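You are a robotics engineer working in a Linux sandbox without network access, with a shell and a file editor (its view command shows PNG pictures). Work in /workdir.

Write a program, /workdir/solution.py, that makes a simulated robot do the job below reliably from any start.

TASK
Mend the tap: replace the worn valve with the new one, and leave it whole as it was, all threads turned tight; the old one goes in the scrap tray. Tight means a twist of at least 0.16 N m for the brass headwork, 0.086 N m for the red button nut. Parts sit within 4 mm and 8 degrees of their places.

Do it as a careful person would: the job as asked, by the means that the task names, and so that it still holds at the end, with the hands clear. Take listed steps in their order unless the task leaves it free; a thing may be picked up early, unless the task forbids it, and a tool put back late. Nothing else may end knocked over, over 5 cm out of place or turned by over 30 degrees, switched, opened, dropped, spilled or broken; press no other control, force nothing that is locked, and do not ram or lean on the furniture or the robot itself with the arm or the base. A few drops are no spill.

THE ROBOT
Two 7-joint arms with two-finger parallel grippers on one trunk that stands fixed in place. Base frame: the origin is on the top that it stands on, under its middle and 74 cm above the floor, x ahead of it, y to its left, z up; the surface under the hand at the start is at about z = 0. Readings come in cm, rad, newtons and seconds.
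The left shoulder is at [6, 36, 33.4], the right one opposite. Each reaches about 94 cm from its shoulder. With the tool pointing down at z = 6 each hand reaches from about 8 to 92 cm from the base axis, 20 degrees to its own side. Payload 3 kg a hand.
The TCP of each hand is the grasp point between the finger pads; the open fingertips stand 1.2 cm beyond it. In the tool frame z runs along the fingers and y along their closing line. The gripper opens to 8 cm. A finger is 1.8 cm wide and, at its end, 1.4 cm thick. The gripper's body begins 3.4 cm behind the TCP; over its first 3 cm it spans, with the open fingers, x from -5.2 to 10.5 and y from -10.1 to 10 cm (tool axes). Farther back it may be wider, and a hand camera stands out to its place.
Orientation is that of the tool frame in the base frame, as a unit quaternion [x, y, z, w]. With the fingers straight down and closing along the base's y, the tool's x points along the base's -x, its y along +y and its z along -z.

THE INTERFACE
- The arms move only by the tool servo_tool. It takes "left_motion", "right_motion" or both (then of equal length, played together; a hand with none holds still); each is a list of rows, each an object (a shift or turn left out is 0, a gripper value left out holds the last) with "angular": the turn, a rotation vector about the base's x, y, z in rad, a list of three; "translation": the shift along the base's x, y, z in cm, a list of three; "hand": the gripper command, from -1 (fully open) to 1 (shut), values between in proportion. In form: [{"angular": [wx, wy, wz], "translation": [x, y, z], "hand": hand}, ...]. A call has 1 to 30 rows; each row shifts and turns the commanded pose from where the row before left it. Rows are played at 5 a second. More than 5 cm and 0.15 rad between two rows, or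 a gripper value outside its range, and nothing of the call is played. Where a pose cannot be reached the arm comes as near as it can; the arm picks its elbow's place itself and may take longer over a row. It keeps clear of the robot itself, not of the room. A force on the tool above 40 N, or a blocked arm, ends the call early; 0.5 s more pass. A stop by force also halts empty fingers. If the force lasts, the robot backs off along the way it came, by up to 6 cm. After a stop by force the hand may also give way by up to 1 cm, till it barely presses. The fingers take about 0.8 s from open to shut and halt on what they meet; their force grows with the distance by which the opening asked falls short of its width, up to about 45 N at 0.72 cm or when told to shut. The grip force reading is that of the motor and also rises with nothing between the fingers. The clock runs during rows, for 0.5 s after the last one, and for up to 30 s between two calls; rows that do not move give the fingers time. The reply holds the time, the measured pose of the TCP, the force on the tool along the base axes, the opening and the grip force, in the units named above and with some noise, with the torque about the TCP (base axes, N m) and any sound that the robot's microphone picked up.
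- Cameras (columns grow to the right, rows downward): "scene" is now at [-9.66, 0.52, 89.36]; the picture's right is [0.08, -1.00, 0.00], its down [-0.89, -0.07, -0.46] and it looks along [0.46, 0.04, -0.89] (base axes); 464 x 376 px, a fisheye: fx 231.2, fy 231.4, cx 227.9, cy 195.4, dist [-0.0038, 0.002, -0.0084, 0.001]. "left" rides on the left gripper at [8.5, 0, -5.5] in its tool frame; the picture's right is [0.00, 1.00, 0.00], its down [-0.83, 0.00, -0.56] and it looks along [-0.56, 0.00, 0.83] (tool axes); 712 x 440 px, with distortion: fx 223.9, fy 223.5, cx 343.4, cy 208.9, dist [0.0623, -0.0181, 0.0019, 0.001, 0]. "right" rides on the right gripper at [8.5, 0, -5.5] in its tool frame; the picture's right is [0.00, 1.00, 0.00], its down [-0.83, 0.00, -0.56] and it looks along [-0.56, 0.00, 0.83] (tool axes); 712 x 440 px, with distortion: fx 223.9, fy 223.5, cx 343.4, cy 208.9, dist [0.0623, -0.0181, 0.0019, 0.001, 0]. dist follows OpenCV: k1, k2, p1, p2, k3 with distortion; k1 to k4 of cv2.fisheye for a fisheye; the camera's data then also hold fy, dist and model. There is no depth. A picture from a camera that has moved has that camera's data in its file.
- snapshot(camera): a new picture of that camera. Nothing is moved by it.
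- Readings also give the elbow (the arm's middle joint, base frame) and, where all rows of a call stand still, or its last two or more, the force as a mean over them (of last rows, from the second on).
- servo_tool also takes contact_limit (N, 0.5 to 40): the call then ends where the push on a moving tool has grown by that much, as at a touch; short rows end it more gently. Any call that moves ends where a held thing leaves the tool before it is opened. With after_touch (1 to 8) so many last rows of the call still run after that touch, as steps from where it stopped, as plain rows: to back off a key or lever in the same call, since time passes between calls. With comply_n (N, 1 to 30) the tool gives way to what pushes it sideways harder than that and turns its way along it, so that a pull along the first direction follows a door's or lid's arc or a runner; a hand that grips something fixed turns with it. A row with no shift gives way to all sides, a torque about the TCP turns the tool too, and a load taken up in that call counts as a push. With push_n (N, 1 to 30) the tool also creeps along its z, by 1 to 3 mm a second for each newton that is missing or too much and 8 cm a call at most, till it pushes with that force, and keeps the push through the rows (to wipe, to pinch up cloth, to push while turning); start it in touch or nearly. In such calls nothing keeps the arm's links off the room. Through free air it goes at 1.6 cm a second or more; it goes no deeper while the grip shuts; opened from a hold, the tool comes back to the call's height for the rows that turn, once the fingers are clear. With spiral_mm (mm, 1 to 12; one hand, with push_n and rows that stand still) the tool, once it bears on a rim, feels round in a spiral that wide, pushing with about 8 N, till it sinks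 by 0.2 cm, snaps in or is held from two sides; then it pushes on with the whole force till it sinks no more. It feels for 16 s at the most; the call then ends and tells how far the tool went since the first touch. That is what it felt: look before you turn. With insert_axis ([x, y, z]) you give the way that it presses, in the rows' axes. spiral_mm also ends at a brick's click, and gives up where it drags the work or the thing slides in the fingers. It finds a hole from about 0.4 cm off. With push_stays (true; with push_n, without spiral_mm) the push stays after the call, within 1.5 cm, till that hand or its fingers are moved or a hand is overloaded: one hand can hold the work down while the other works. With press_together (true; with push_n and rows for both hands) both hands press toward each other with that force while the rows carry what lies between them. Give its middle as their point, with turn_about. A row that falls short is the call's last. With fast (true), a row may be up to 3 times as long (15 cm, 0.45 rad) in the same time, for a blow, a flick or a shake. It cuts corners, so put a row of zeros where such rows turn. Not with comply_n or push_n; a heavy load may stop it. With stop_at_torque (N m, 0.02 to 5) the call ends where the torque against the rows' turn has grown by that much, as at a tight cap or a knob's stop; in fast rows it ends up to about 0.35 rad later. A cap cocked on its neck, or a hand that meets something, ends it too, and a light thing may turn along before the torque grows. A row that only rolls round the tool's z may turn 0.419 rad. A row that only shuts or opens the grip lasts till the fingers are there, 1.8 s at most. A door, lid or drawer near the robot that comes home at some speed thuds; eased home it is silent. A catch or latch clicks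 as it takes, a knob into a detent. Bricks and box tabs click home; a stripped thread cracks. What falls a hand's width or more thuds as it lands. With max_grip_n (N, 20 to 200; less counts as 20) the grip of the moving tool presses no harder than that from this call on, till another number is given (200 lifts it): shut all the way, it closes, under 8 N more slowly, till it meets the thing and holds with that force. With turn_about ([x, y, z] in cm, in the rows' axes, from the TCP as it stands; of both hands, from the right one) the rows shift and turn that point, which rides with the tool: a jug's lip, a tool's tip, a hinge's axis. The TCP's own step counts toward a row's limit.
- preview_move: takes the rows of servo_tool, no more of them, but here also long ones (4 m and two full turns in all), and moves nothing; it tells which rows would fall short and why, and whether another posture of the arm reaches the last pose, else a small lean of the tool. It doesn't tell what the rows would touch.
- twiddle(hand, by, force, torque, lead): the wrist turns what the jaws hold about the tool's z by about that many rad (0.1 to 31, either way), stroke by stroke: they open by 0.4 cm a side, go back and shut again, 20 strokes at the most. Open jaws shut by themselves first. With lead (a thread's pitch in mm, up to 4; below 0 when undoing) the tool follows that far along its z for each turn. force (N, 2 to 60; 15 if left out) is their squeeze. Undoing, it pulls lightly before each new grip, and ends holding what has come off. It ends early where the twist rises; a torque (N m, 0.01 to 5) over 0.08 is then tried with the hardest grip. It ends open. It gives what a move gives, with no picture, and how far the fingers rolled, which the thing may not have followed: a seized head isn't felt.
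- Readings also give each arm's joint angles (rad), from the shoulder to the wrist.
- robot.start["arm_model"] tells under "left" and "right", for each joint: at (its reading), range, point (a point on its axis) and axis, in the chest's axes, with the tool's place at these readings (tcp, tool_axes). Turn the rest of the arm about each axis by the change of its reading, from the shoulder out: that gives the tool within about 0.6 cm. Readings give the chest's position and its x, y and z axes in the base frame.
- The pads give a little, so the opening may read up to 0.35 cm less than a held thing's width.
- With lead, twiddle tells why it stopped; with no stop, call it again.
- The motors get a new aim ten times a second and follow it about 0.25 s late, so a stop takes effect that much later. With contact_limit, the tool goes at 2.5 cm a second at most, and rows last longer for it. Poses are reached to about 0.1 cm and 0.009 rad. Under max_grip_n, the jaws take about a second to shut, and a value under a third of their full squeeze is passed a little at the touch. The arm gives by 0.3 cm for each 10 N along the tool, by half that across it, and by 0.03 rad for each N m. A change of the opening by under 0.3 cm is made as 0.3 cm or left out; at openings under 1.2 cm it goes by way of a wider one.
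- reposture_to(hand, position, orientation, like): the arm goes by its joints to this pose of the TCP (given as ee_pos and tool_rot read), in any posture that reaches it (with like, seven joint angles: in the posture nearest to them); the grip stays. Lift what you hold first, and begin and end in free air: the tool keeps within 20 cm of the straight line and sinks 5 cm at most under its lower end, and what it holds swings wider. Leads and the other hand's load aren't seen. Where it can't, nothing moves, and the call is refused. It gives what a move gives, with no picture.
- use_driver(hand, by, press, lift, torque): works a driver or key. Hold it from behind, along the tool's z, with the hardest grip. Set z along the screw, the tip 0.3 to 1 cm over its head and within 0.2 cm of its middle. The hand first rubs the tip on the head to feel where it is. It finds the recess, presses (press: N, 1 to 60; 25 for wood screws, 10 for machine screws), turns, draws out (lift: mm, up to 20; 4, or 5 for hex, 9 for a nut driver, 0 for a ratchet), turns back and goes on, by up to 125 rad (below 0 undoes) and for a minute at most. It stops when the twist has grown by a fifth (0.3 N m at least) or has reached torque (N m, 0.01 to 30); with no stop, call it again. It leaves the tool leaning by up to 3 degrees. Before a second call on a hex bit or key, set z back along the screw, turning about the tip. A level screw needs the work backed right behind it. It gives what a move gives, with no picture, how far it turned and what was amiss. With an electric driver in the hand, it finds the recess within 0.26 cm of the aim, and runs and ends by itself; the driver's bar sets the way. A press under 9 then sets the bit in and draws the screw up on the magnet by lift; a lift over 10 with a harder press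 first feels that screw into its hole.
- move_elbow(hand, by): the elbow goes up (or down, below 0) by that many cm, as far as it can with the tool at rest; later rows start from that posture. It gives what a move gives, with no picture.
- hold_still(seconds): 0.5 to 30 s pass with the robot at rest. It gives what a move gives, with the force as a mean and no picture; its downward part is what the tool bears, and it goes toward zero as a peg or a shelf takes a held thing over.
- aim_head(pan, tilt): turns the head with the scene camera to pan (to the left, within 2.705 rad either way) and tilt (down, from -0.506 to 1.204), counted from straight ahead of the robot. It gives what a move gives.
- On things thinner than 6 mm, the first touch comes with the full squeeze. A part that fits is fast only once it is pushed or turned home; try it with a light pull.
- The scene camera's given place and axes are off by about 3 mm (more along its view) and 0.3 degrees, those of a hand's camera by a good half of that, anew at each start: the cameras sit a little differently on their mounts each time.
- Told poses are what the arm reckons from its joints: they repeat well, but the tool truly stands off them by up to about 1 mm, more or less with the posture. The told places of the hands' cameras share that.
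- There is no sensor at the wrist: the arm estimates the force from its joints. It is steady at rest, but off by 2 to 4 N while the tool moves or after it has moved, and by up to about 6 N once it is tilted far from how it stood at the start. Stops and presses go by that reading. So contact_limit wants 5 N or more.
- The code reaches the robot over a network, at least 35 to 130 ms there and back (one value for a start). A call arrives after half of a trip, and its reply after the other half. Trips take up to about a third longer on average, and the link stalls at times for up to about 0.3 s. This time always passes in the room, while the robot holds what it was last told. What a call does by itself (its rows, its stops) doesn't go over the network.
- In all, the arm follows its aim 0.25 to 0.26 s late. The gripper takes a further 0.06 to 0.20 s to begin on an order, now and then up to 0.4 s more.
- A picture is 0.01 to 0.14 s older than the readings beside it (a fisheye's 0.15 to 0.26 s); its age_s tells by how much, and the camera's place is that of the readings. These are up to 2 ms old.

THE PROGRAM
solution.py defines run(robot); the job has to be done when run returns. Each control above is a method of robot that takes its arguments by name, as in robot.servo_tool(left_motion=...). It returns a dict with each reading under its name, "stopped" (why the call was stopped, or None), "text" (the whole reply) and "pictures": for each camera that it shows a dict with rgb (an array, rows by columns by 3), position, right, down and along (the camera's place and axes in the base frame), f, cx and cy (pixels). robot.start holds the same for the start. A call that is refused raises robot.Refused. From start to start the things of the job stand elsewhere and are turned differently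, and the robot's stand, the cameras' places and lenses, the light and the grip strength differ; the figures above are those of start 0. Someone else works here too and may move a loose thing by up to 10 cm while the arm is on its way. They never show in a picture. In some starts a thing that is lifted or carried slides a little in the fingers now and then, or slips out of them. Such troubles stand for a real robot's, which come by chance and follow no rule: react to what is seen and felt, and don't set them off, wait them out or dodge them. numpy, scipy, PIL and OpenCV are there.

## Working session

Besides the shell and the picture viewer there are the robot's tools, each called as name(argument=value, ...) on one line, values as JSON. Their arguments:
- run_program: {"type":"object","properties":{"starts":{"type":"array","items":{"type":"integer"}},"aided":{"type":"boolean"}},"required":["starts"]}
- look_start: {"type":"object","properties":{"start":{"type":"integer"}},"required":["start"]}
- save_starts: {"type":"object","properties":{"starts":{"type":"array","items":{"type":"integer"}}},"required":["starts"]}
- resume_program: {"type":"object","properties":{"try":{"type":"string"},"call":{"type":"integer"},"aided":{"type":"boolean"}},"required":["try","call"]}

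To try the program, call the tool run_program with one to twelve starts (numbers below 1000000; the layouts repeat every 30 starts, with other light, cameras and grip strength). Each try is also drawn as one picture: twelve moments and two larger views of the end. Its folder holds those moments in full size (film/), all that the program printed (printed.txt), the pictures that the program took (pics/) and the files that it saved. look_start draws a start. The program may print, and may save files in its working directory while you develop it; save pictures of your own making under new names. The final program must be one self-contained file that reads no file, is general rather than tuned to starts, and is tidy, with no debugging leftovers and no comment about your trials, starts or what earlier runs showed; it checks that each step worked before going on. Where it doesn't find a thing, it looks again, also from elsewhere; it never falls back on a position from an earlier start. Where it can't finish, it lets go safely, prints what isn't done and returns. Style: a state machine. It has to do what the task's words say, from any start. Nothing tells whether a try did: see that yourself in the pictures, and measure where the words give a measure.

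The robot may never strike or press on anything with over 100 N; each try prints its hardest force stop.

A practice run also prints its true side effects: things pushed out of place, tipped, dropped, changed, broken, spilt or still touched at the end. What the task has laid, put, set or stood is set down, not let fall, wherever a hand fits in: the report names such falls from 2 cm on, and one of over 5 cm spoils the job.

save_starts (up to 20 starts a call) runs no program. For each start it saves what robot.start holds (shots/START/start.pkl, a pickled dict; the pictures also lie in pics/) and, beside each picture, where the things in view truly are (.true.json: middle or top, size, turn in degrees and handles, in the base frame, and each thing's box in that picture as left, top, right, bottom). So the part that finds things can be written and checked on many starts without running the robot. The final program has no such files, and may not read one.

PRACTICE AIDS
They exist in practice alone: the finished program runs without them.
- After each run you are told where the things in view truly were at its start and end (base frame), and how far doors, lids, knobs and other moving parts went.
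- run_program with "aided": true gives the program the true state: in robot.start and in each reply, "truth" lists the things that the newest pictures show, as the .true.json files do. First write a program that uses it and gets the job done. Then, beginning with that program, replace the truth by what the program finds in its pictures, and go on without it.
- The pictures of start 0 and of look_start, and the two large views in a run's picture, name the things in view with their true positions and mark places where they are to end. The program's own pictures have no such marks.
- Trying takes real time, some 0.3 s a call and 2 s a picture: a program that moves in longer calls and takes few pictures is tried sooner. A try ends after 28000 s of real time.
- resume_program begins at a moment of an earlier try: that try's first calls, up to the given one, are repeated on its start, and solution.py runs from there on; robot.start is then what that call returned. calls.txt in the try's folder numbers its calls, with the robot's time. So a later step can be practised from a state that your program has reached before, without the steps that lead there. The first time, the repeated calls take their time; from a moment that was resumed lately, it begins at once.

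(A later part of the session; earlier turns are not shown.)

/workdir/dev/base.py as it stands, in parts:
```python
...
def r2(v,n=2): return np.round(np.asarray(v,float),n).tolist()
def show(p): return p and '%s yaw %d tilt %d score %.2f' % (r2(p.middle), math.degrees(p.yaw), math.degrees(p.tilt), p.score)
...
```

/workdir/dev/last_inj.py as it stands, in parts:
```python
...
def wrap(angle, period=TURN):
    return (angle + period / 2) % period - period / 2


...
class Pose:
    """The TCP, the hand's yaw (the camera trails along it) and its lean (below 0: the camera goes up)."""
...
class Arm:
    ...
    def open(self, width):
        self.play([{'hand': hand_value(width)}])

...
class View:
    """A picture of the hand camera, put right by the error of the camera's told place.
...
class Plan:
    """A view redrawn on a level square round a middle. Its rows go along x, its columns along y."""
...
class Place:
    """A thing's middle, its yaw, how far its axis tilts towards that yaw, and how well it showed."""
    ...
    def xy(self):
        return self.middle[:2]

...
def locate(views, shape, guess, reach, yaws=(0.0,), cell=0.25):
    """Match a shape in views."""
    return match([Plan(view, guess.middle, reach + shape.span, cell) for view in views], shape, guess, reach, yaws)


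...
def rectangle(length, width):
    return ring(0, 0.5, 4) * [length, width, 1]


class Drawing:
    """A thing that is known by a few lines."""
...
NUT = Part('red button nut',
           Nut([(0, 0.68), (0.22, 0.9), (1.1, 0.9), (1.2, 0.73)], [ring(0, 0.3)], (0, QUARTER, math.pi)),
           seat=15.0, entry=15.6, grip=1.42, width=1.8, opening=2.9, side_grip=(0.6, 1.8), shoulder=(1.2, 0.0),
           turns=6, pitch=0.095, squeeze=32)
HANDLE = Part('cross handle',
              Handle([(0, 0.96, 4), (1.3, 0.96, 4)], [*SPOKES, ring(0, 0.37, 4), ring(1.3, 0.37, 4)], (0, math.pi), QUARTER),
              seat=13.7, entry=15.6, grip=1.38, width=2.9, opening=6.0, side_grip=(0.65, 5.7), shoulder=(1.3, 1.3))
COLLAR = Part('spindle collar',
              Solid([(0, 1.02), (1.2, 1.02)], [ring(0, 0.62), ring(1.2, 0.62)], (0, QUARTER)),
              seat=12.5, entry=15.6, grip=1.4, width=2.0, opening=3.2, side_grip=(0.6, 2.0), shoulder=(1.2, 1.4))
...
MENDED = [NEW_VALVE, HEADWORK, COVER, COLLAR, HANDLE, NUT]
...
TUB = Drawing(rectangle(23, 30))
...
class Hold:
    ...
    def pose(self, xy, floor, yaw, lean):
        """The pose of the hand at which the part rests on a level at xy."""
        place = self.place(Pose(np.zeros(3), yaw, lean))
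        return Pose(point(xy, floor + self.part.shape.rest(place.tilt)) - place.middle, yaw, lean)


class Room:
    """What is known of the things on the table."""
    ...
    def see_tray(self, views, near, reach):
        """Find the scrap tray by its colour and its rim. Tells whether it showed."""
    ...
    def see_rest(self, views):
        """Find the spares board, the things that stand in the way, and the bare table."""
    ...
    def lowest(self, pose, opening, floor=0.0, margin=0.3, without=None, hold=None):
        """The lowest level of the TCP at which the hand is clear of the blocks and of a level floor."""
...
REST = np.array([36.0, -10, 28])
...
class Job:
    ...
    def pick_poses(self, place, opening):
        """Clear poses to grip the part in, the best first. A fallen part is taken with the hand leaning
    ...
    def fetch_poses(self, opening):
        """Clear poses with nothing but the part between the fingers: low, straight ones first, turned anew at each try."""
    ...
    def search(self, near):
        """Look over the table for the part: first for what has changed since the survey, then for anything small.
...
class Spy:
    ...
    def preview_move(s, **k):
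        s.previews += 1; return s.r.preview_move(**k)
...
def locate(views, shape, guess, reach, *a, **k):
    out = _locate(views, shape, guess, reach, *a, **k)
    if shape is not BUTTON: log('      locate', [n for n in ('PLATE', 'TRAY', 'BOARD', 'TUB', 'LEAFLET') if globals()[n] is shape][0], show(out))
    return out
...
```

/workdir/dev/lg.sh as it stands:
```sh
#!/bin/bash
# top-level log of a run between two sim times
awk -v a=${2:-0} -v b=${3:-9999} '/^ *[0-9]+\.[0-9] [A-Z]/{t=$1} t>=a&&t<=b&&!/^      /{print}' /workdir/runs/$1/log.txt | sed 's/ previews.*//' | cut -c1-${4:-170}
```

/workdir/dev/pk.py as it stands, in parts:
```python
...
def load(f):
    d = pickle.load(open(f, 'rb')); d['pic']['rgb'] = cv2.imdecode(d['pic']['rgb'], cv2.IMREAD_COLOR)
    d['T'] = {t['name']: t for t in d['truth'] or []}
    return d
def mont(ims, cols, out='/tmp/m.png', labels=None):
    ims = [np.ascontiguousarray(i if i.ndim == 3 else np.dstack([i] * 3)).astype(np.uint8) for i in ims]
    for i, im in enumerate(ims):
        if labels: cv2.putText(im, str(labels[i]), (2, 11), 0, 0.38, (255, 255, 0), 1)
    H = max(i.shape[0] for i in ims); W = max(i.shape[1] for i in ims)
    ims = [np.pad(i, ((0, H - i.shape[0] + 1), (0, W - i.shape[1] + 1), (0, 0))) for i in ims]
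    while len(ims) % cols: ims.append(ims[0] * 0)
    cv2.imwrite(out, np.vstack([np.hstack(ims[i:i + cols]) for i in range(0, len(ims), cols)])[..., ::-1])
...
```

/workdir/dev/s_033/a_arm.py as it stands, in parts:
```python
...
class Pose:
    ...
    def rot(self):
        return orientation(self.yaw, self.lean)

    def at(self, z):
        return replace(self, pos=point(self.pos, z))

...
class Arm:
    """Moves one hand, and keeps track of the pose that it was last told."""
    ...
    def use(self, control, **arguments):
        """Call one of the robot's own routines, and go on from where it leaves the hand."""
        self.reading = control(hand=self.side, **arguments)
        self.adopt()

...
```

```bash
cd /workdir; dev/lg.sh 036_start71 300 1130 150 | grep -v "feel\|RECOVER" | cut -c1-120 | head -90
```

```text
 307.0 SET_DOWN bell cover
   first_in_reach [44.91, -12.22, 1.32] yaw 0.52 lean 0.00
 322.9 FIND bell cover
   first_in_reach [50.11, -9.22, 9.5] yaw 0.52 lean 0.00
   first_in_reach [43.97, -12.34, 9.5] yaw -1.05 lean 0.00
   first_in_reach [43.97, -12.34, 9.5] yaw 2.09 lean 0.00
   examine [44.9, -12.2] -> [43.99, -12.35, 1.5] yaw -1 tilt 180 score 0.67 | true -
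 335.5 TAKE brass headwork
 351.7 UNSCREW brass headwork
 401.9 SET_DOWN brass headwork
   first_in_reach [52.91, -12.22, 3.46] yaw 2.91 lean 0.00
 426.6 TAKE worn valve
 441.8 SET_DOWN worn valve
   first_in_reach [29.51, -12.7, 3.3] yaw 2.91 lean 0.00
   first_in_reach [30.44, -12.85, 3.3] yaw 2.91 lean 0.00
 457.4 FIND worn valve
   first_in_reach [24.61, -11.46, 10.05] yaw 2.91 lean 0.00
   examine [30.4, -12.9] -> [30.42, -12.76, 2.05] yaw 7 tilt 0 score 0.80 | true -
 460.1 FIND new valve
   first_in_reach [33.56, 39.81, 10.55] yaw -0.23 lean 0.00
   examine [27.7, 41.2] -> [27.5, 41.26, 2.55] yaw 4 tilt 0 score 0.75 | true -
 471.1 PICK new valve
   first_in_reach [27.5, 41.26, 3.8] yaw -0.39 lean -0.20
 487.9 SET_DOWN new valve
   first_in_reach [40.91, -21.22, 2.9] yaw -0.39 lean -0.20
 511.4 FIND new valve
   first_in_reach [46.45, -23.53, 9.65] yaw -0.39 lean 0.00
   examine [40.9, -21.2] -> [41.02, -21.26, 1.65] yaw 1 tilt 0 score 0.69 | true -
 515.8 PICK new valve
   first_in_reach [41.02, -21.26, 2.9] yaw -0.39 lean 0.00
 533.5 FIT new valve
   first_in_reach [26.83, 22.87, 11.0] yaw 1.18 lean 0.00
 546.5 CHECK new valve
 560.8 FIND brass headwork
   first_in_reach [55.2, -6.68, 11.35] yaw 1.18 lean 0.00
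   examine [52.9, -12.2] -> [53.01, -12.28, 3.35] yaw 30 tilt 0 score 0.63 | true -
 564.0 PICK brass headwork
   first_in_reach [53.01, -12.28, 3.6] yaw 1.18 lean 0.00
 587.9 FIT brass headwork
   first_in_reach [26.83, 22.87, 12.96] yaw 3.28 lean 0.00
   INJECTED DROP brass headwork [38.13, 7.7, 15.96] lean -0.18
   TROUBLE in fit : injected drop
 602.8 FIND spindle collar
   first_in_reach [29.53, 7.99, 8.6] yaw 3.05 lean 0.00
   examine [35.5, 7.5] -> [31.65, 4.56, 1.02] yaw 209 tilt 90 score 0.54 | true -
 606.1 FIND cross handle
   first_in_reach [28.92, 0.27, 8.65] yaw 3.05 lean 0.00
   first_in_reach [34.91, -0.3, 8.65] yaw 1.48 lean 0.00
   first_in_reach [34.91, -0.3, 8.65] yaw -0.09 lean 0.00
   examine [34.9, -0.3] -> [34.9, -0.29, 0.65] yaw 30 tilt 0 score 0.58 | true -
 621.0 FIND red button nut
   first_in_reach [33.73, 7.66, 8.6] yaw 0.30 lean 0.00
   examine [28.0, 5.9] -> [27.96, 5.88, 0.6] yaw 4 tilt 0 score 0.89 | true -
 624.9 FIND brass headwork
   first_in_reach [43.9, 9.46, 11.35] yaw 0.30 lean 0.00
   examine [38.2, 7.7] -> None | true -
   first_in_reach [40.84, 15.5, 11.35] yaw 0.60 lean 0.00
   first_in_reach [35.38, 11.9, 11.35] yaw 2.17 lean 0.00
   first_in_reach [35.38, 11.9, 11.35] yaw 3.74 lean 0.00
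   examine [35.9, 12.1] -> None | true -
   first_in_reach [25.71, 43.03, 13.95] yaw 2.56 lean 0.40
   examine [27.7, 41.7] -> None | true -
 665.1 FETCH brass headwork
   first_in_reach [35.89, 12.11, 1.33] yaw 0.52 lean 0.00
 686.6 SET_DOWN brass headwork
   first_in_reach [35.91, 9.78, 1.32] yaw 0.52 lean 0.00
 702.8 FIND brass headwork
   first_in_reach [41.11, 12.78, 11.35] yaw 0.52 lean 0.00
   first_in_reach [35.55, 9.69, 11.35] yaw 2.09 lean 0.00
   first_in_reach [35.55, 9.69, 11.35] yaw 3.67 lean 0.00
   examine [35.9, 9.8] -> None | true -
   first_in_reach [40.98, 13.12, 11.35] yaw 0.60 lean 0.00
   first_in_reach [35.65, 9.54, 11.35] yaw 2.17 lean 0.00
   first_in_reach [35.65, 9.54, 11.35] yaw 3.74 lean 0.00
   examine [36.0, 9.7] -> None | true -
   first_in_reach [25.69, 43.05, 13.95] yaw 2.56 lean 0.40
   examine [27.7, 41.7] -> None | true -
 755.4 FETCH brass headwork
   first_in_reach [36.03, 9.74, 1.33] yaw 0.52 lean 0.00
 777.3 SET_DOWN brass headwork
   first_in_reach [34.91, 9.78, 1.32] yaw 0.52 lean 0.00
 793.8 FIND brass headwork
   first_in_reach [40.11, 12.78, 11.35] yaw 0.52 lean 0.00
   first_in_reach [34.52, 9.57, 11.35] yaw 2.09 lean 0.00
   first_in_reach [34.52, 9.57, 11.35] yaw 3.67 lean 0.00
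   examine [34.9, 9.8] -> None | true -
   first_in_reach [39.98, 13.29, 11.35] yaw 0.60 lean 0.00
   first_in_reach [34.31, 9.45, 11.35] yaw 2.17 lean 0.00
   first_in_reach [34.31, 9.45, 11.35] yaw 3.74 lean 0.00
   examine [35.0, 9.9] -> None | true -
```

```bash
cd /workdir; dev/lg.sh 036_start72 700 1300 150 | grep -v "feel\|RECOVER\|recover" | cut -c1-120 | head -90
```

```text
 707.5 FIND bell cover
   first_in_reach [60.69, -12.6, 8.68] yaw 2.79 lean -0.60
   TROUBLE in first_in_reach : the hand cannot get there
   examine [64.9, -14.1] -> [64.94, -14.16, 2.05] yaw 288 tilt 90 score 0.51 | true -
 721.8 PICK bell cover
   TROUBLE in first_in_reach : the hand cannot get there
   TROUBLE in pick : the hand cannot get there
 729.3 FIND bell cover
   first_in_reach [60.69, -12.62, 8.68] yaw 2.79 lean -0.60
   TROUBLE in first_in_reach : the hand cannot get there
   examine [64.9, -14.2] -> [64.94, -14.15, 2.05] yaw 288 tilt 90 score 0.65 | true -
 739.5 FETCH bell cover
   first_in_reach [64.64, -14.15, 1.61] yaw -0.00 lean 0.50
 756.5 SET_DOWN bell cover
   TROUBLE in set_down : it found no way there; nothing moved
 771.5 SET_DOWN bell cover
   first_in_reach [43.12, -27.97, 1.6] yaw -0.00 lean 0.50
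 795.2 FIND bell cover
   first_in_reach [49.12, -28.0, 9.5] yaw -0.01 lean 0.00
   first_in_reach [43.32, -28.3, 9.5] yaw 1.56 lean 0.00
   first_in_reach [43.32, -28.3, 9.5] yaw 3.14 lean 0.00
   examine [43.1, -28.0] -> None | true -
   first_in_reach [48.67, -24.14, 9.5] yaw 0.60 lean 0.00
   first_in_reach [43.96, -27.74, 9.5] yaw 2.17 lean 0.00
   first_in_reach [43.96, -27.74, 9.5] yaw -0.97 lean 0.00
   examine [43.7, -27.5] -> None | true -
   first_in_reach [34.74, -22.07, 9.9] yaw -0.19 lean 0.00
   first_in_reach [29.3, -19.87, 9.9] yaw 1.39 lean 0.00
   first_in_reach [29.3, -19.87, 9.9] yaw 2.96 lean 0.00
   examine [28.8, -21.0] -> None | true -
 849.9 FETCH bell cover
   first_in_reach [43.72, -27.53, 1.33] yaw 0.52 lean 0.00
 870.7 SET_DOWN bell cover
   first_in_reach [53.12, -16.97, 1.32] yaw 0.52 lean 0.00
 893.4 FIND bell cover
   first_in_reach [58.32, -13.98, 9.5] yaw 0.52 lean 0.00
   examine [53.1, -17.0] -> [54.53, -19.52, 1.5] yaw 2 tilt 180 score 0.69 | true -
 895.4 PICK bell cover
   first_in_reach [54.53, -19.52, 1.9] yaw -1.00 lean 0.57
 908.1 SET_DOWN bell cover
   TROUBLE in set_down : it found no way there; nothing moved
 933.8 SET_DOWN bell cover
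   first_in_reach [41.42, -29.23, 2.08] yaw -0.73 lean -0.95
 952.8 FIND bell cover
   first_in_reach [45.58, -32.98, 9.5] yaw -0.73 lean 0.00
   first_in_reach [40.88, -29.08, 9.5] yaw 0.84 lean 0.00
   first_in_reach [40.88, -29.08, 9.5] yaw 2.41 lean 0.00
   examine [41.1, -29.0] -> None | true -
   first_in_reach [47.31, -27.54, 9.5] yaw 0.60 lean 0.00
   first_in_reach [41.17, -29.7, 9.5] yaw -0.97 lean 0.00
   first_in_reach [41.17, -29.7, 9.5] yaw 2.17 lean 0.00
   examine [42.4, -30.9] -> [41.06, -29.01, 2.05] yaw 138 tilt 90 score 0.40 | true -
   first_in_reach [22.35, -15.59, 9.9] yaw 1.39 lean 0.00
   first_in_reach [23.13, -19.09, 9.54] yaw -0.19 lean -0.30
   first_in_reach [18.43, -18.21, 11.6] yaw 2.96 lean 0.40
   examine [21.2, -21.5] -> None | true -
   first_in_reach [22.64, -16.39, 9.9] yaw 2.17 lean 0.00
   first_in_reach [24.35, -18.32, 9.54] yaw 0.60 lean -0.30
   first_in_reach [20.41, -21.03, 11.6] yaw 3.74 lean 0.40
   examine [26.0, -21.3] -> None | true -
1052.1 PICK bell cover
   first_in_reach [41.36, -29.27, 2.05] yaw 2.42 lean -0.27
1068.2 SET_DOWN bell cover
   first_in_reach [43.42, -28.23, 2.07] yaw 2.41 lean -0.30
1092.0 FIND bell cover
   first_in_reach [38.65, -23.97, 9.5] yaw 2.41 lean 0.00
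   first_in_reach [43.47, -27.74, 9.5] yaw 0.84 lean 0.00
   first_in_reach [43.47, -27.74, 9.5] yaw -0.73 lean 0.00
   examine [43.1, -28.0] -> [43.18, -28.0, 2.05] yaw 137 tilt 90 score 0.44 | true -
1102.1 PICK bell cover
   first_in_reach [43.47, -28.27, 2.05] yaw 2.40 lean -0.90
1116.7 SET_DOWN bell cover
   first_in_reach [53.15, -17.05, 1.52] yaw 1.87 lean 0.45
1141.8 FIND bell cover
   first_in_reach [51.34, -11.24, 9.5] yaw 1.87 lean 0.00
   examine [53.1, -17.0] -> [54.14, -17.17, 1.5] yaw 2 tilt 0 score 0.82 | true -
1145.0 PICK bell cover
   first_in_reach [54.14, -17.17, 2.8] yaw 1.96 lean 0.00
   TROUBLE in pick : stopped in row 10 (right hand): the force on the tool changed by as much as was asked; the commande
1160.1 FIND bell cover
   first_in_reach [51.81, -11.64, 9.5] yaw 1.97 lean 0.00
   first_in_reach [57.39, -17.14, 9.5] yaw 0.40 lean 0.00
   first_in_reach [57.39, -17.14, 9.5] yaw -1.17 lean 0.00
   examine [54.1, -17.2] -> [58.42, -16.77, 1.5] yaw 1 tilt 0 score 0.77 | true -
1170.6 PICK bell cover
   first_in_reach [58.42, -16.77, 2.8] yaw -0.98 lean 0.00
1185.6 FIT bell cover
   first_in_reach [20.17, 10.02, 12.3] yaw 0.59 lean 0.00
   INJECTED DROP bell cover [27.46, 4.92, 19.4] lean -0.24
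   TROUBLE in fit : injected drop
```

```bash
cd /workdir; dev/lg.sh 036_start73 690 1130 150 | grep -v "feel\|RECOVER\|recover" | cut -c1-120 | head -90
```

```text
 718.2 FIND cross handle
   first_in_reach [40.39, 0.17, 8.65] yaw 0.21 lean 0.00
   examine [34.5, -1.1] -> [34.42, -1.04, 0.65] yaw 44 tilt 0 score 0.66 | true -
 722.2 FIND bell cover
   first_in_reach [31.26, 13.97, 9.5] yaw 0.60 lean 0.00
   first_in_reach [23.52, 10.01, 11.4] yaw 2.17 lean 0.00
   first_in_reach [23.52, 10.01, 14.18] yaw 3.74 lean 0.00
   examine [26.3, 10.6] -> None | true -
   first_in_reach [32.94, 38.65, 10.4] yaw 0.21 lean 0.00
   first_in_reach [29.3, 38.95, 10.4] yaw 1.78 lean 0.00
   first_in_reach [29.3, 38.95, 10.4] yaw 3.35 lean 0.00
   examine [27.1, 37.4] -> None | true -
   first_in_reach [37.81, 6.05, 9.5] yaw 2.96 lean 0.00
   examine [43.7, 4.9] -> [43.49, 5.29, 1.5] yaw 1 tilt 0 score 0.81 | true -
 774.4 PICK bell cover
   first_in_reach [43.49, 5.29, 2.8] yaw -0.20 lean 0.55
 791.0 SET_DOWN bell cover
   first_in_reach [36.17, 10.35, 2.8] yaw 0.33 lean 0.55
 816.9 FIND bell cover
   first_in_reach [41.84, 12.31, 9.5] yaw 0.33 lean 0.00
   first_in_reach [36.01, 10.58, 9.5] yaw 1.90 lean 0.00
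   first_in_reach [36.01, 10.58, 9.5] yaw 3.47 lean 0.00
   examine [36.2, 10.4] -> [36.15, 10.61, 1.5] yaw 2 tilt 0 score 0.44 | true -
 827.7 PICK bell cover
   first_in_reach [36.15, 10.61, 2.8] yaw 3.93 lean 0.00
 841.0 FIT bell cover
   first_in_reach [21.23, 18.43, 12.3] yaw 3.93 lean 0.00
 857.7 CHECK bell cover
 871.8 FIND spindle collar
   first_in_reach [40.49, 5.92, 8.6] yaw 2.87 lean 0.00
   examine [46.3, 4.3] -> None | true -
   first_in_reach [51.34, 7.51, 12.88] yaw 0.60 lean 0.00
   examine [46.4, 4.1] -> [46.3, 4.27, 0.6] yaw 0 tilt 0 score 0.84 | true -
 892.4 PICK spindle collar
   TROUBLE in first_in_reach : the hand cannot get there
   TROUBLE in pick : the hand cannot get there
 902.7 FIND spindle collar
   first_in_reach [51.26, 7.64, 12.88] yaw 0.60 lean 0.00
   examine [46.3, 4.3] -> [46.31, 4.28, 0.6] yaw 1 tilt 0 score 0.82 | true -
 905.9 FETCH spindle collar
   TROUBLE in first_in_reach : the hand cannot get there
   TROUBLE in fetch : the hand cannot get there
 919.1 FIND spindle collar
   first_in_reach [51.28, 7.64, 12.88] yaw 0.59 lean 0.00
   examine [46.3, 4.3] -> [46.31, 4.27, 0.6] yaw 0 tilt 0 score 0.84 | true -
 922.3 FETCH spindle collar
   TROUBLE in first_in_reach : the hand cannot get there
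   TROUBLE in fetch : the hand cannot get there
 935.5 FIND spindle collar
   first_in_reach [51.28, 7.63, 12.88] yaw 0.59 lean 0.00
   examine [46.3, 4.3] -> [46.31, 4.29, 0.6] yaw 1 tilt 0 score 0.79 | true -
 938.9 FETCH spindle collar
   TROUBLE in first_in_reach : the hand cannot get there
   TROUBLE in fetch : the hand cannot get there
 952.0 FIND spindle collar
   first_in_reach [51.28, 7.64, 12.88] yaw 0.59 lean 0.00
   examine [46.3, 4.3] -> None | true -
   first_in_reach [32.94, 38.61, 9.5] yaw 0.21 lean 0.00
   examine [27.1, 37.4] -> None | true -
 970.1 FETCH spindle collar
   first_in_reach [27.07, 37.37, 2.23] yaw -0.26 lean 0.00
   TROUBLE in fetch : it is not between the fingers
 995.7 FIND spindle collar
   first_in_reach [32.27, 40.37, 9.5] yaw 0.52 lean 0.00
   examine [27.1, 37.4] -> None | true -
   TROUBLE in find : the hand cannot get there
1010.5 FIND spindle collar
   first_in_reach [32.99, 38.67, 9.5] yaw 0.21 lean 0.00
   examine [27.1, 37.4] -> None | true -
1023.5 FETCH spindle collar
   first_in_reach [27.11, 37.43, 2.23] yaw 1.83 lean 0.00
   TROUBLE in fetch : it is not between the fingers
1050.6 FIND spindle collar
   first_in_reach [32.91, 38.98, 9.5] yaw 0.26 lean 0.00
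   examine [27.1, 37.4] -> None | true -
   first_in_reach [32.95, 38.63, 9.5] yaw 0.21 lean 0.00
   examine [27.1, 37.4] -> None | true -
1072.2 FETCH spindle collar
   first_in_reach [27.07, 37.39, 2.23] yaw 0.79 lean 0.00
   TROUBLE in fetch : it is not between the fingers
1098.9 FIND spindle collar
   first_in_reach [32.62, 39.69, 9.5] yaw 0.39 lean 0.00
   examine [27.1, 37.4] -> None | true -
   first_in_reach [33.07, 38.75, 9.5] yaw 0.21 lean 0.00
   examine [27.2, 37.5] -> None | true -
1119.8 FETCH spindle collar
   first_in_reach [27.19, 37.51, 2.23] yaw -0.26 lean 0.00
   TROUBLE in fetch : it is not between the fingers
```

```bash
cd /workdir; cat /tmp/v3.py; cat dev/base.py; cat dev/ed.py; ls runs/036_start73/*.pk | head -8; ls runs/036_start73/*collar.pk | head -30 | tr '\n' ' '
```

```text
exec(open('/workdir/dev/t_search2.py').read())
class A(Arm):
    def __init__(s): s.side='right'; s.pose=Pose(REST,0.5)
def job(room,part):
    j=Job.__new__(Job); j.room=room; j.arm=A(); j.part=part; j.tries=Counter(); return j
P=lambda ps:[(r2(p.pos),round(float(p.yaw),2),round(float(p.lean),2)) for p in ps[:2]]
if __name__=='__main__':
  for c,room,part,views,earlier,t in cases('034_start70*'):
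    if part is not HEADWORK: continue
    j=job(room,part); room.loose[part]=pl=Place(np.array([39.59,-13.53,1.0]),math.radians(357),1.8)
    print(show(room.tray), P(j.pick_poses(pl,2.8)), P(j.fetch_poses(8.0)))
    for yaw in np.arange(-1.6,1.7,0.26): print(round(yaw,2),[round(room.lowest(Pose(point(pl.xy,0),yaw),w,without=part),1) for w in np.linspace(0,8,4)])
    j.part=COVER; room.loose[COVER]=pl=Place(np.array([50,-28,1.5]),0,math.pi); room.bare=np.array([[50,-30.],[52,-30]]); ps=j.pick_poses(pl,5.8); print(P(ps))
    j.hold=Hold.of(COVER,pl,ps[0],4.0); del room.loose[COVER]; p=next(j.set_down_poses()); print(P([p]),math.degrees(j.hold.place(p).tilt))
    break
import sys, time; sys.path.insert(0,'/workdir/dev')
for _f in ('a_arm','b_see','c_things','d_room','e_job'): exec(compile(open('/workdir/dev/s/%s.py'%_f).read(),_f,'exec'))
from pk import load, mont, proj, crop, glob
R='/workdir/runs/'
def r2(v,n=2): return np.round(np.asarray(v,float),n).tolist()
def show(p): return p and '%s yaw %d tilt %d score %.2f' % (r2(p.middle), math.degrees(p.yaw), math.degrees(p.tilt), p.score)
def overlay(view, outline, half=60, sc=2.2, gamma=0.7):
    u,v,_=view.pixels(outline); c=np.array([u.mean(),v.mean()])
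    M=np.array([[sc,0,half*sc-c[0]*sc],[0,sc,half*sc-c[1]*sc]])
    im=cv2.warpAffine(view.picture['rgb'],M,(int(2*half*sc),)*2,flags=cv2.INTER_CUBIC); im=((im/255)**gamma*255).astype(np.uint8)
    for a,b in zip(u.mean(1),v.mean(1)):
        x,y=M@[a,b,1]; 
        if 0<=x<im.shape[1]-1 and 0<=y<im.shape[0]-1: im[int(round(y)),int(round(x))]=(0,255,0)
    return im
PARTS={'nut':NUT,'handle':HANDLE,'collar':COLLAR,'cover':COVER,'headwork':HEADWORK,'valve':NEW_VALVE}
TRUE={'nut': 'red button nut', 'handle': 'cross handle', 'collar': 'black spindle collar', 'cover': 'bell cover', 'headwork': 'brass headwork', 'valve': 'new valve', 'worn': 'worn valve'}
def sub(f, a, b):
    f='/workdir/dev/s/'+{'A':'a_arm','B':'b_see','C':'c_things','D':'d_room','J':'e_job','Z':'z_dev'}.get(f,f)+'.py'
    s=open(f).read(); assert s.count(a)==1, (f, a, s.count(a)); open(f,'w').write(s.replace(a,b))
runs/036_start73/001_survey_nut.pk
runs/036_start73/002_survey_nut.pk
runs/036_start73/003_survey_nut.pk
runs/036_start73/004_aim_nut.pk
runs/036_start73/005_aim_nut.pk
runs/036_start73/006_aim_nut.pk
runs/036_start73/007_aim_nut.pk
runs/036_start73/008_take_handle.pk
runs/036_start73/028_find_collar.pk runs/036_start73/029_find_collar.pk runs/036_start73/030_find_collar.pk runs/036_start73/031_find_collar.pk runs/036_start73/032_find_collar.pk runs/036_start73/033_find_collar.pk runs/036_start73/048_find_collar.pk runs/036_start73/049_find_collar.pk runs/036_start73/050_find_collar.pk runs/036_start73/051_find_collar.pk runs/036_start73/052_find_collar.pk runs/036_start73/053_find_collar.pk runs/036_start73/054_find_collar.pk runs/036_start73/055_find_collar.pk runs/036_start73/056_find_collar.pk runs/036_start73/057_find_collar.pk runs/036_start73/058_find_collar.pk runs/036_start73/059_find_collar.pk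 runs/036_start73/060_find_collar.pk runs/036_start73/061_find_collar.pk runs/036_start73/062_find_collar.pk runs/036_start73/063_find_collar.pk runs/036_start73/064_find_collar.pk runs/036_start73/065_find_collar.pk runs/036_start73/066_find_collar.pk runs/036_start73/067_find_collar.pk runs/036_start73/068_find_collar.pk runs/036_start73/069_find_collar.pk runs/036_start73/070_find_collar.pk runs/036_start73/071_find_collar.pk 
```

```bash
cd /workdir; cat dev/t_search2.py | head -40; cat dev/pk.py | head -30; python3 - <<'E'
exec(open('/workdir/dev/base.py').read())
fs=[R+'036_start73/%03d_find_collar.pk'%i for i in (48,49,50)]
mont([load(f)['pic']['rgb'] for f in fs[:2]],2) if False else None
ims=[load(f)['pic']['rgb'] for f in fs[:2]]
cv2.imwrite('/tmp/m.png',np.hstack(ims)[...,::-1])
E
```

```text
exec(open('/workdir/dev/t_search.py').read().split("def one")[0])
import os
def prep(job):
    run,sv,fs,later=job
    ds=[load(f) for f in fs]; err=ds[0]['error']; key=fs[0].split('_')[-1][:-3]; part=PARTS[key]
    views=[View(d['pic'],err) for d in ds]; earlier=[View(load(f)['pic'],err) for f in sv]
    room=Room(); room.tap=Place(*ds[0]['tap']); room.see_rest(earlier); room.see_tray(earlier,[35,0],45); room.see_tray(views,room.tray.xy,18)
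    K=ds[-1]['known']; t=K.get(TRUE[key] if key!='valve' else 'worn valve')
    if not t or t['centre'][2]>5: return None
    loose={k:K[TRUE[k]]['centre'] for k in PARTS if k!=key and TRUE[k] in K and K[TRUE[k]]['centre'][2]<5}
    return dict(run=run,key=key,t=t,loose=loose,err=err,pics=[v.picture for v in views],old=[v.picture for v in earlier],
                room={k:(getattr(room,k) and vars(getattr(room,k))) for k in ('tap','tray','board','tub','leaflet')},edges=(room.far_edge,room.right_edge))
def cases(pattern):
    f='/tmp/cases_%s.pk'%pattern.strip('*')
    if not os.path.exists(f):
        jobs=[j for run in sorted(glob.glob(R+pattern)) for j in tours(run.split('/')[-1])]
        with Pool(2) as p: pickle.dump([c for c in p.map(prep,jobs) if c],open(f,'wb'))
    for c in pickle.load(open(f,'rb')):
        room=Room()
        for k,v in c['room'].items(): setattr(room,k,v and Place(**v))
        room.far_edge,room.right_edge=c['edges']; room.loose={PARTS[k]:Place(np.array(v,float)) for k,v in c['loose'].items()}
        part=PARTS[c['key']]; room.stack=[p for p in room.stack if p not in room.loose and p is not part]
        yield c,room,part,[View(p,c['err']) for p in c['pics']],[View(p,c['err']) for p in c['old']],np.array(c['t']['centre'][:2])
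import pickle, cv2, numpy as np, glob
def load(f):
    d = pickle.load(open(f, 'rb')); d['pic']['rgb'] = cv2.imdecode(d['pic']['rgb'], cv2.IMREAD_COLOR)
    d['T'] = {t['name']: t for t in d['truth'] or []}
    return d
def mont(ims, cols, out='/tmp/m.png', labels=None):
    ims = [np.ascontiguousarray(i if i.ndim == 3 else np.dstack([i] * 3)).astype(np.uint8) for i in ims]
    for i, im in enumerate(ims):
        if labels: cv2.putText(im, str(labels[i]), (2, 11), 0, 0.38, (255, 255, 0), 1)
    H = max(i.shape[0] for i in ims); W = max(i.shape[1] for i in ims)
    ims = [np.pad(i, ((0, H - i.shape[0] + 1), (0, W - i.shape[1] + 1), (0, 0))) for i in ims]
    while len(ims) % cols: ims.append(ims[0] * 0)
    cv2.imwrite(out, np.vstack([np.hstack(ims[i:i + cols]) for i in range(0, len(ims), cols)])[..., ::-1])
def proj(pic, P):
    P = np.asarray(P, float) - pic['position']
    x, y, z = P @ pic['right'], P @ pic['down'], P @ pic['along']
    k = pic['dist']
    x, y = x / z, y / z; r2 = x * x + y * y
    g = 1 + k[0] * r2 + k[1] * r2**2 + k[4] * r2**3
    a = x * g + 2 * k[2] * x * y + k[3] * (r2 + 2 * x * x); b = y * g + k[2] * (r2 + 2 * y * y) + 2 * k[3] * x * y
    return np.stack([pic['cx'] + pic['f'] * a, pic['cy'] + pic['fy'] * b], -1)
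FULL = {'nut': 'red button nut', 'handle': 'cross handle', 'collar': 'black spindle collar', 'cover': 'bell cover', 'headwork': 'brass headwork', 'valve': 'new valve', 'worn': 'worn valve'}
def crop(d, P, half=60, sc=1.6):
    u = proj(d['pic'], P)
    M = np.array([[sc, 0, half * sc - u[0] * sc], [0, sc, half * sc - u[1] * sc]])
    return cv2.warpAffine(d['pic']['rgb'], M, (int(2 * half * sc),) * 2, flags=cv2.INTER_CUBIC)
```

View /tmp/m.png

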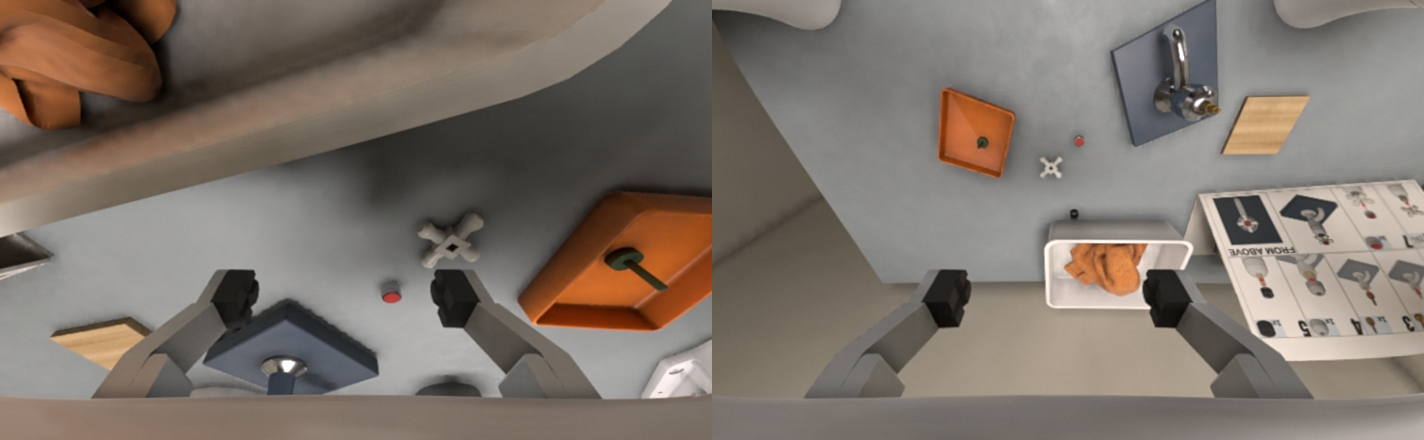

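```bash
cd /workdir; cat > /tmp/v4.py <<'E'
exec(open('/workdir/dev/base.py').read())
class A(Arm):
    def __init__(s): s.side='right'; s.pose=Pose(REST,0.5)
def job(room,part):
    j=Job.__new__(Job); j.room=room; j.arm=A(); j.part=part; j.tries=Counter(); return j
P=lambda ps,n=3:[(r2(p.pos),round(float(p.yaw),2),round(float(p.lean),2)) for p in ps[:n]]
def room_of(run):
    fs=sorted(glob.glob(R+run+'/*.pk')); d=load(fs[8]); err=d['error']
    earlier=[View(load(f)['pic'],err) for f in fs if 'survey' in f]
    room=Room(); room.tap=Place(*d['tap']); room.see_rest(earlier); room.see_tray(earlier,[35,0],45); return room
E
python3 - <<'E'
exec(open('/tmp/v4.py').read())
room=room_of('036_start73'); room.stack=MENDED[:3]
room.loose={NUT:Place(np.array([29.1,4.4,.6])),HANDLE:Place(np.array([34.5,-1.1,.65])),COLLAR:Place(np.array([46.3,4.28,.6]))}
print(show(room.tub), room.far_edge)
j=job(room,COLLAR); t=time.time()
print(P(j.pick_poses(room.loose[COLLAR],3.2)), time.time()-t); ps=j.fetch_poses(4.2); print(len(ps),P(ps,12), time.time()-t)
for lean in (-0.5,-0.7,-0.9,-1.0,-1.1,0.5,0.6,0.7):
    yaw=math.pi if lean<0 else 0.0
    print(lean,[round(room.lowest(Pose(np.array([46.3-b,4.28,0]),yaw,lean),4.2,margin=0.1,without=COLLAR),1) for b in (0,0.5,1,1.3,1.6,2)])
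E
```

```text
[58.45, 12.45, 9.0] yaw 0 tilt 0 score 0.51 70.23339925534844
[] 1.2706716060638428
0 [] 4.848929166793823
-0.5 [np.float64(10.1), np.float64(9.9), np.float64(9.7), np.float64(3.9), np.float64(3.3), np.float64(3.3)]
-0.7 [np.float64(10.3), np.float64(9.7), np.float64(9.4), np.float64(1.6), np.float64(1.6), np.float64(1.6)]
-0.9 [np.float64(10.5), np.float64(9.8), np.float64(9.1), np.float64(2.2), np.float64(2.9), np.float64(2.9)]
-1.0 [np.float64(10.5), np.float64(9.7), np.float64(9.0), np.float64(2.9), np.float64(2.9), np.float64(3.6)]
-1.1 [np.float64(10.4), np.float64(10.0), np.float64(8.8), np.float64(3.7), np.float64(3.7), np.float64(4.2)]
0.5 [np.float64(10.1), np.float64(9.9), np.float64(9.7), np.float64(3.3), np.float64(3.3), np.float64(2.7)]
0.6 [np.float64(10.3), np.float64(9.8), np.float64(9.6), np.float64(3.3), np.float64(3.3), np.float64(3.3)]
0.7 [np.float64(10.3), np.float64(9.7), np.float64(9.4), np.float64(4.4), np.float64(4.4), np.float64(4.4)]
```

```bash
cd /workdir; cat > /tmp/v5.py <<'E'
exec(open('/tmp/v4.py').read())
from multiprocessing import Pool
D={'now':TUB,'two7':Drawing(rectangle(23,30),rectangle(21.6,28.6)),'two10':Drawing(rectangle(23,30),rectangle(21,28)),'in':Drawing(rectangle(22.4,29.4),rectangle(21,28)),'big':Drawing(rectangle(23.6,30.6),rectangle(21.8,28.8))}
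def one(run):
    fs=sorted(glob.glob(run+'/*.pk'))
    if len(fs)<9: return None
    d=load(fs[8]); views=[View(load(f)['pic'],d['error']) for f in fs if 'survey' in f]
    out=[]
    p0=locate(views,TUB,Place(np.array([50,0,9.])),35,np.arange(0,math.pi,0.03))
    for k,s in D.items():
        p=locate(views,s,p0,4.0,p0.yaw+np.linspace(-.06,.06,7))
        out.append([wrap(p.xy[0]-54,5),wrap(p.xy[1]-13,5),p.score])
    return out
with Pool(4) as p: o=np.array([x for x in p.map(one,sorted(glob.glob(R+'03[236]_*'))) if x])
for i,k in enumerate(D): print(k,'mean',r2(o[:,i].mean(0)),'sd',r2(o[:,i].std(0)),'max',r2(np.abs(o[:,i]).max(0)))
print(r2(o[:,0,:2],1))
E
nproc; python3 /tmp/v5.py; python3 - <<'E'
import json,glob
for t in json.load(open(sorted(glob.glob('/workdir/shots/*/pics/*scene.true.json'))[0])): 
    if 'tub' in str(t.get('name')) : print(t)
E
```

```text
2
now mean [-0.25, -0.54, 0.55] sd [0.49, 0.19, 0.08] max [0.8, 0.81, 0.67]
two7 mean [-0.24, 0.04, 0.42] sd [0.42, 0.37, 0.04] max [0.79, 0.78, 0.49]
two10 mean [-0.69, -0.17, 0.45] sd [0.13, 0.52, 0.05] max [0.87, 0.81, 0.53]
in mean [-0.86, -0.74, 0.4] sd [0.09, 0.32, 0.03] max [0.98, 0.93, 0.45]
big mean [-0.33, -0.16, 0.51] sd [0.08, 0.09, 0.08] max [0.42, 0.37, 0.64]
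[[-0.6, -0.6], [0.2, -0.6], [-0.7, -0.7], [-0.5, -0.6], [-0.6, -0.5], [0.2, -0.8], [-0.8, -0.6], [-0.8, -0.6], [-0.6, -0.3], [0.1, 0.2], [-0.8, -0.6], [-0.8, -0.3], [0.4, -0.6], [-0.6, -0.8], [-0.6, -0.6], [0.4, -0.5], [0.2, -0.6], [0.4, -0.6], [0.5, -0.6], [0.2, -0.6], [-0.8, -0.6], [-0.6, -0.8], [0.4, -0.6], [-0.6, -0.6]]Traceback (most recent call last):
  File "<stdin>", line 3, in <module>
AttributeError: 'str' object has no attribute 'get'
```

```bash
cd /workdir; python3 - <<'E'
exec(open('/tmp/v4.py').read())
d=load(sorted(glob.glob(R+'034_start63/*.pk'))[0]); print(d['T'].get('white washing tub'))
fs=sorted(glob.glob(R+'036_start73/*.pk')); d=load(fs[8]); views=[View(load(f)['pic'],d['error']) for f in fs if 'survey' in f]
ims=[]
for v in views:
  for z in (9.0,0.0):
    p=Plan(v,np.array([59,13,z]),20,0.1); im=(np.exp(p.tone)-12).clip(0,255).astype(np.uint8).copy()
    cv2.rectangle(im,(200-150,200-115),(200+150,200+115),(0,255,0),1); ims.append(im)
mont(ims[0::2]+ims[1::2],3)
E
```

```text
None
```

View /tmp/m.png

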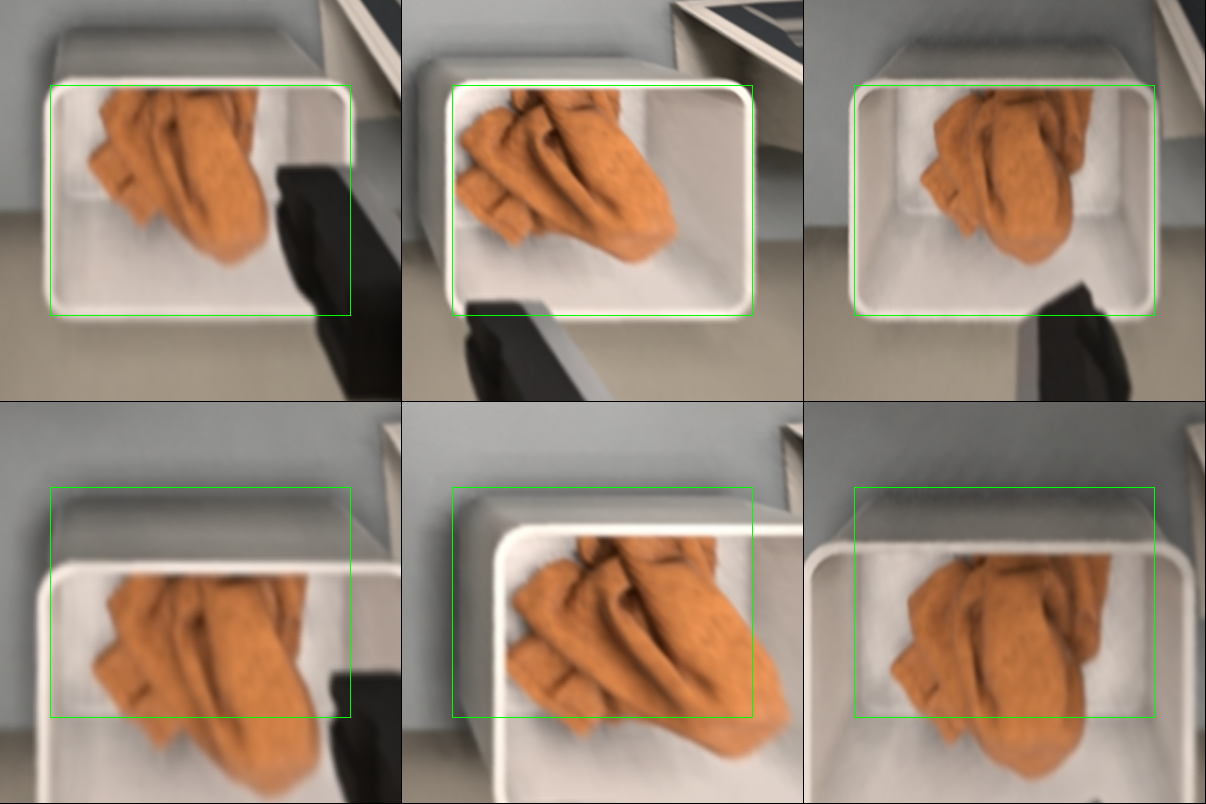

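```bash
cd /workdir; cat dev/s/a_arm.py > solution.py; cat >> solution.py <<'E'
import re
def run(robot):
    a = Arm(robot, 'right'); l = Arm(robot, 'left')
    def pv(poses):
        rows = [{'translation': (after.pos - before.pos).tolist(), 'angular': (after.rot * before.rot.inv()).as_rotvec().tolist()}
                for before, after in zip([a.pose, *poses], poses)]
        t = robot.preview_move(right_motion=rows)['text']
        m = re.search(r'row (\d): the arm would meet the (\w+).*?short by ([\d.]+)', t)
        return 'ok' if 'every row' in t else '%s%s %s' % (m.group(1), m.group(2)[0], m.group(3)) if m else t[20:70]
    print('left', np.round(l.joints, 2))
    for q1 in (None, 0.3, 0.7, 1.2):
        if q1 is not None:
            try: l.use(robot.reposture_to, position=[38, 50, 46], orientation=[0, 1, 0, 0], like=[q1, -0.7, -q1 - 0.2, 2.36, -0.5 * q1, 1.46, -0.2])
            except robot.Refused as e: print(e)
        print('left', np.round(l.joints, 2), l.reading['left_elbow'], l.reading['stopped'])
        print('   ', [pv([replace(a.pose, yaw=yaw), replace(a.pose, yaw=yaw).at(20)]) for yaw in (-0.3, 0.2, 0.8, 1.4, 2.0, 2.6, 3.2)])
        print('   ', [pv([a.pose.at(9), Pose(np.array([x, 35, 9]), 0.8), Pose(np.array([x, 35, 20]), 0.8), Pose(np.array([30.8, 14.6, 20]), 0.8)]) for x in (24, 25, 26, 27, 28, 30)])
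E
```

```text
(no output)
```

resume_program(try="036_start64", call=271, aided=true)

```text
start 64: the program ran to its end; ended at 418 s after 55 calls; force stops 0; side effects: tp valve is still touched; picture: runs/039_start64/film.png
truly, at the start (base frame, cm): pillar tap middle [29.4, 15.2, 4.8], turned -114.0 degrees; new valve middle [22.7, 35.0, 2.6], turned -89.0 degrees; bell cover middle [30.8, 14.6, 11.0], turned -114.0 degrees; black spindle collar middle [30.8, 14.6, 13.1], turned -114.0 degrees; cross handle middle [30.8, 14.6, 14.4], turned -114.0 degrees; red button nut middle [30.8, 14.6, 15.6], turned -114.0 degrees; scrap top [23.7, -16.5, 0.4], turned -78.0 degrees; tap leaflet middle [43.1, 52.2, 13.3], turned -87.0 degrees; orange t-shirt middle [54.3, 13.9, 3.6], its own corners (two of the hem, then the upper outer ends) [[46.4, 13.5, 0.5], [53.6, 14.3, 0.5], [59.2, 4.1, 0.5], [48.8, 21.6, 0.5]], the middle of its top edge [62.7, 11.6, 0.9], 21% lying open; white washing tub middle [54.0, 13.0, 4.5], turned -90.0 degrees; spares board middle [22.7, 35.0, 0.5], turned -89.0 degrees
truly, at the end (base frame, cm): pillar tap middle [29.4, 15.2, 4.8], turned -114.0 degrees; new valve middle [22.8, 35.0, 4.1], turned -89.0 degrees; bell cover middle [40.6, -29.4, 1.5], turned -114.0 degrees; black spindle collar middle [46.7, -22.4, 0.6], turned -143.0 degrees; cross handle middle [39.7, -15.4, 0.7], turned -144.0 degrees; brass headwork middle [53.5, -14.2, 1.3], turned 67.0 degrees; worn valve middle [25.0, -15.5, 2.1], turned -114.0 degrees; scrap top [23.7, -16.5, 0.4], turned -78.0 degrees; spares board middle [22.8, 34.9, 0.5], turned -89.0 degrees; tap leaflet middle [43.1, 52.2, 13.3], turned -87.0 degrees; orange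 t-shirt middle [54.3, 13.9, 3.6], its own corners (two of the hem, then the upper outer ends) [[46.4, 13.5, 0.5], [53.6, 14.3, 0.5], [59.2, 4.1, 0.5], [48.8, 21.6, 0.5]], the middle of its top edge [62.7, 11.6, 0.9], 21% lying open; white washing tub middle [54.0, 13.0, 4.5], turned -90.0 degrees
left [-0.14 -0.68 -0.2   2.36 -0.13  1.46 -0.28]
left [-0.14 -0.68 -0.2   2.36 -0.13  1.46 -0.28] [-7.7, 35.78, 63.0] None
    ['1r 0.0', '1r 0.0', '2r 14.3', '1r 0.0', '1r 0.0', '1r 0.0', '1r 0.0']
    ['ok', 'ok', 'ok', 'ok', 'ok', 'ok']
left [ 0.17 -0.74 -0.41  2.35 -0.28  1.49 -0.12] [-9.01, 41.89, 61.79] None
    ['1r 0.0', '1r 0.0', '2r 14.3', '1r 0.0', '1r 0.0', '1r 0.0', '1r 0.0']
    ['ok', 'ok', 'ok', 'ok', 'ok', 'ok']
left [ 0.54 -0.9  -0.63  2.33 -0.48  1.6   0.1 ] [-9.09, 50.79, 58.31] None
    ['1r 0.0', '1r 0.0', '2r 14.3', '1r 0.0', '1r 0.0', '1r 0.0', '1r 0.0']
    ['3o 3.2', 'ok', 'ok', 'ok', 'ok', 'ok']
left [ 0.79 -1.06 -0.73  2.31 -0.63  1.72  0.27] [-7.39, 57.3, 54.29] None
    ['1r 0.0', '1r 0.0', '2r 14.3', '1r 0.0', '1r 0.0', '1r 0.0', '1r 0.0']
    ['3o 5.5', '3o 4.3', '3o 2.3', 'ok', 'ok', 'ok']
```

```bash
cd /workdir; dev/lg.sh 036_start70 600 1130 150 | grep -v "first_in" | cut -c1-150 | head -60
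```

```text
 604.0 FIT brass headwork
   TROUBLE in fit : stopped in row 13 (right hand): the held thing left the tool; the commanded pose is now the measured one
 609.6 RECOVER brass headwork
 616.4 TAKE brass headwork
   feel foot-seat 0.54
 629.0 UNSCREW brass headwork
   TROUBLE in unscrew : it does not come off its thread
 734.6 RECOVER brass headwork
 745.2 TAKE brass headwork
   feel foot-seat 0.55
 760.3 UNSCREW brass headwork
 827.6 SET_DOWN brass headwork
 843.8 FIND brass headwork
   examine [58.7, -27.9] -> [58.71, -27.86, 3.35] yaw 141 tilt 0 score 0.63 | true -
 845.6 PICK brass headwork
 866.5 FIT brass headwork
   contact - wanted 71 axis [33.86, 6.06]
 877.4 SCREW brass headwork
 919.0 TIGHTEN_HEADWORK brass headwork
   feel foot-seat 0.01
   see_on_tap [33.84, 6.05, 12.25] yaw 66 tilt 0 score 0.58 | true -
   feel foot-seat 0.0
   see_on_tap [33.84, 6.03, 12.25] yaw 65 tilt 0 score 0.60 | true -
   INJECTED square error 0
 967.8 CHECK brass headwork
   feel foot-seat 0.0
 975.8 FIND bell cover
   examine [45.7, -32.9] -> [46.26, -34.06, 1.5] yaw 1 tilt 0 score 0.77 | true -
 980.8 PICK bell cover
   TROUBLE in pick : it is not between the fingers
 990.6 RECOVER bell cover
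 998.9 FIND bell cover
   examine [46.3, -34.1] -> None | true -
   examine [49.3, -40.5] -> [48.19, -38.89, 1.5] yaw 3 tilt 0 score 0.54 | true -
1024.0 PICK bell cover
1037.5 FIT bell cover
1056.1 CHECK bell cover
   feel foot-seat 0.03
1068.7 FIND spindle collar
   examine [33.7, 21.1] -> [33.85, 21.2, 0.6] yaw 1 tilt 0 score 0.76 | true -
1072.9 PICK spindle collar
1087.8 FIT spindle collar
1101.4 CHECK spindle collar
   feel foot-seat -0.02
1112.5 FIND cross handle
   examine [50.7, -20.9] -> [50.77, -20.81, 0.65] yaw 10 tilt 0 score 0.68 | true -
1116.2 PICK cross handle
1126.7 FIT cross handle
   INJECTED DROP cross handle [46.67, -14.29, 17.98] lean -0.45
   TROUBLE in fit : injected drop
```

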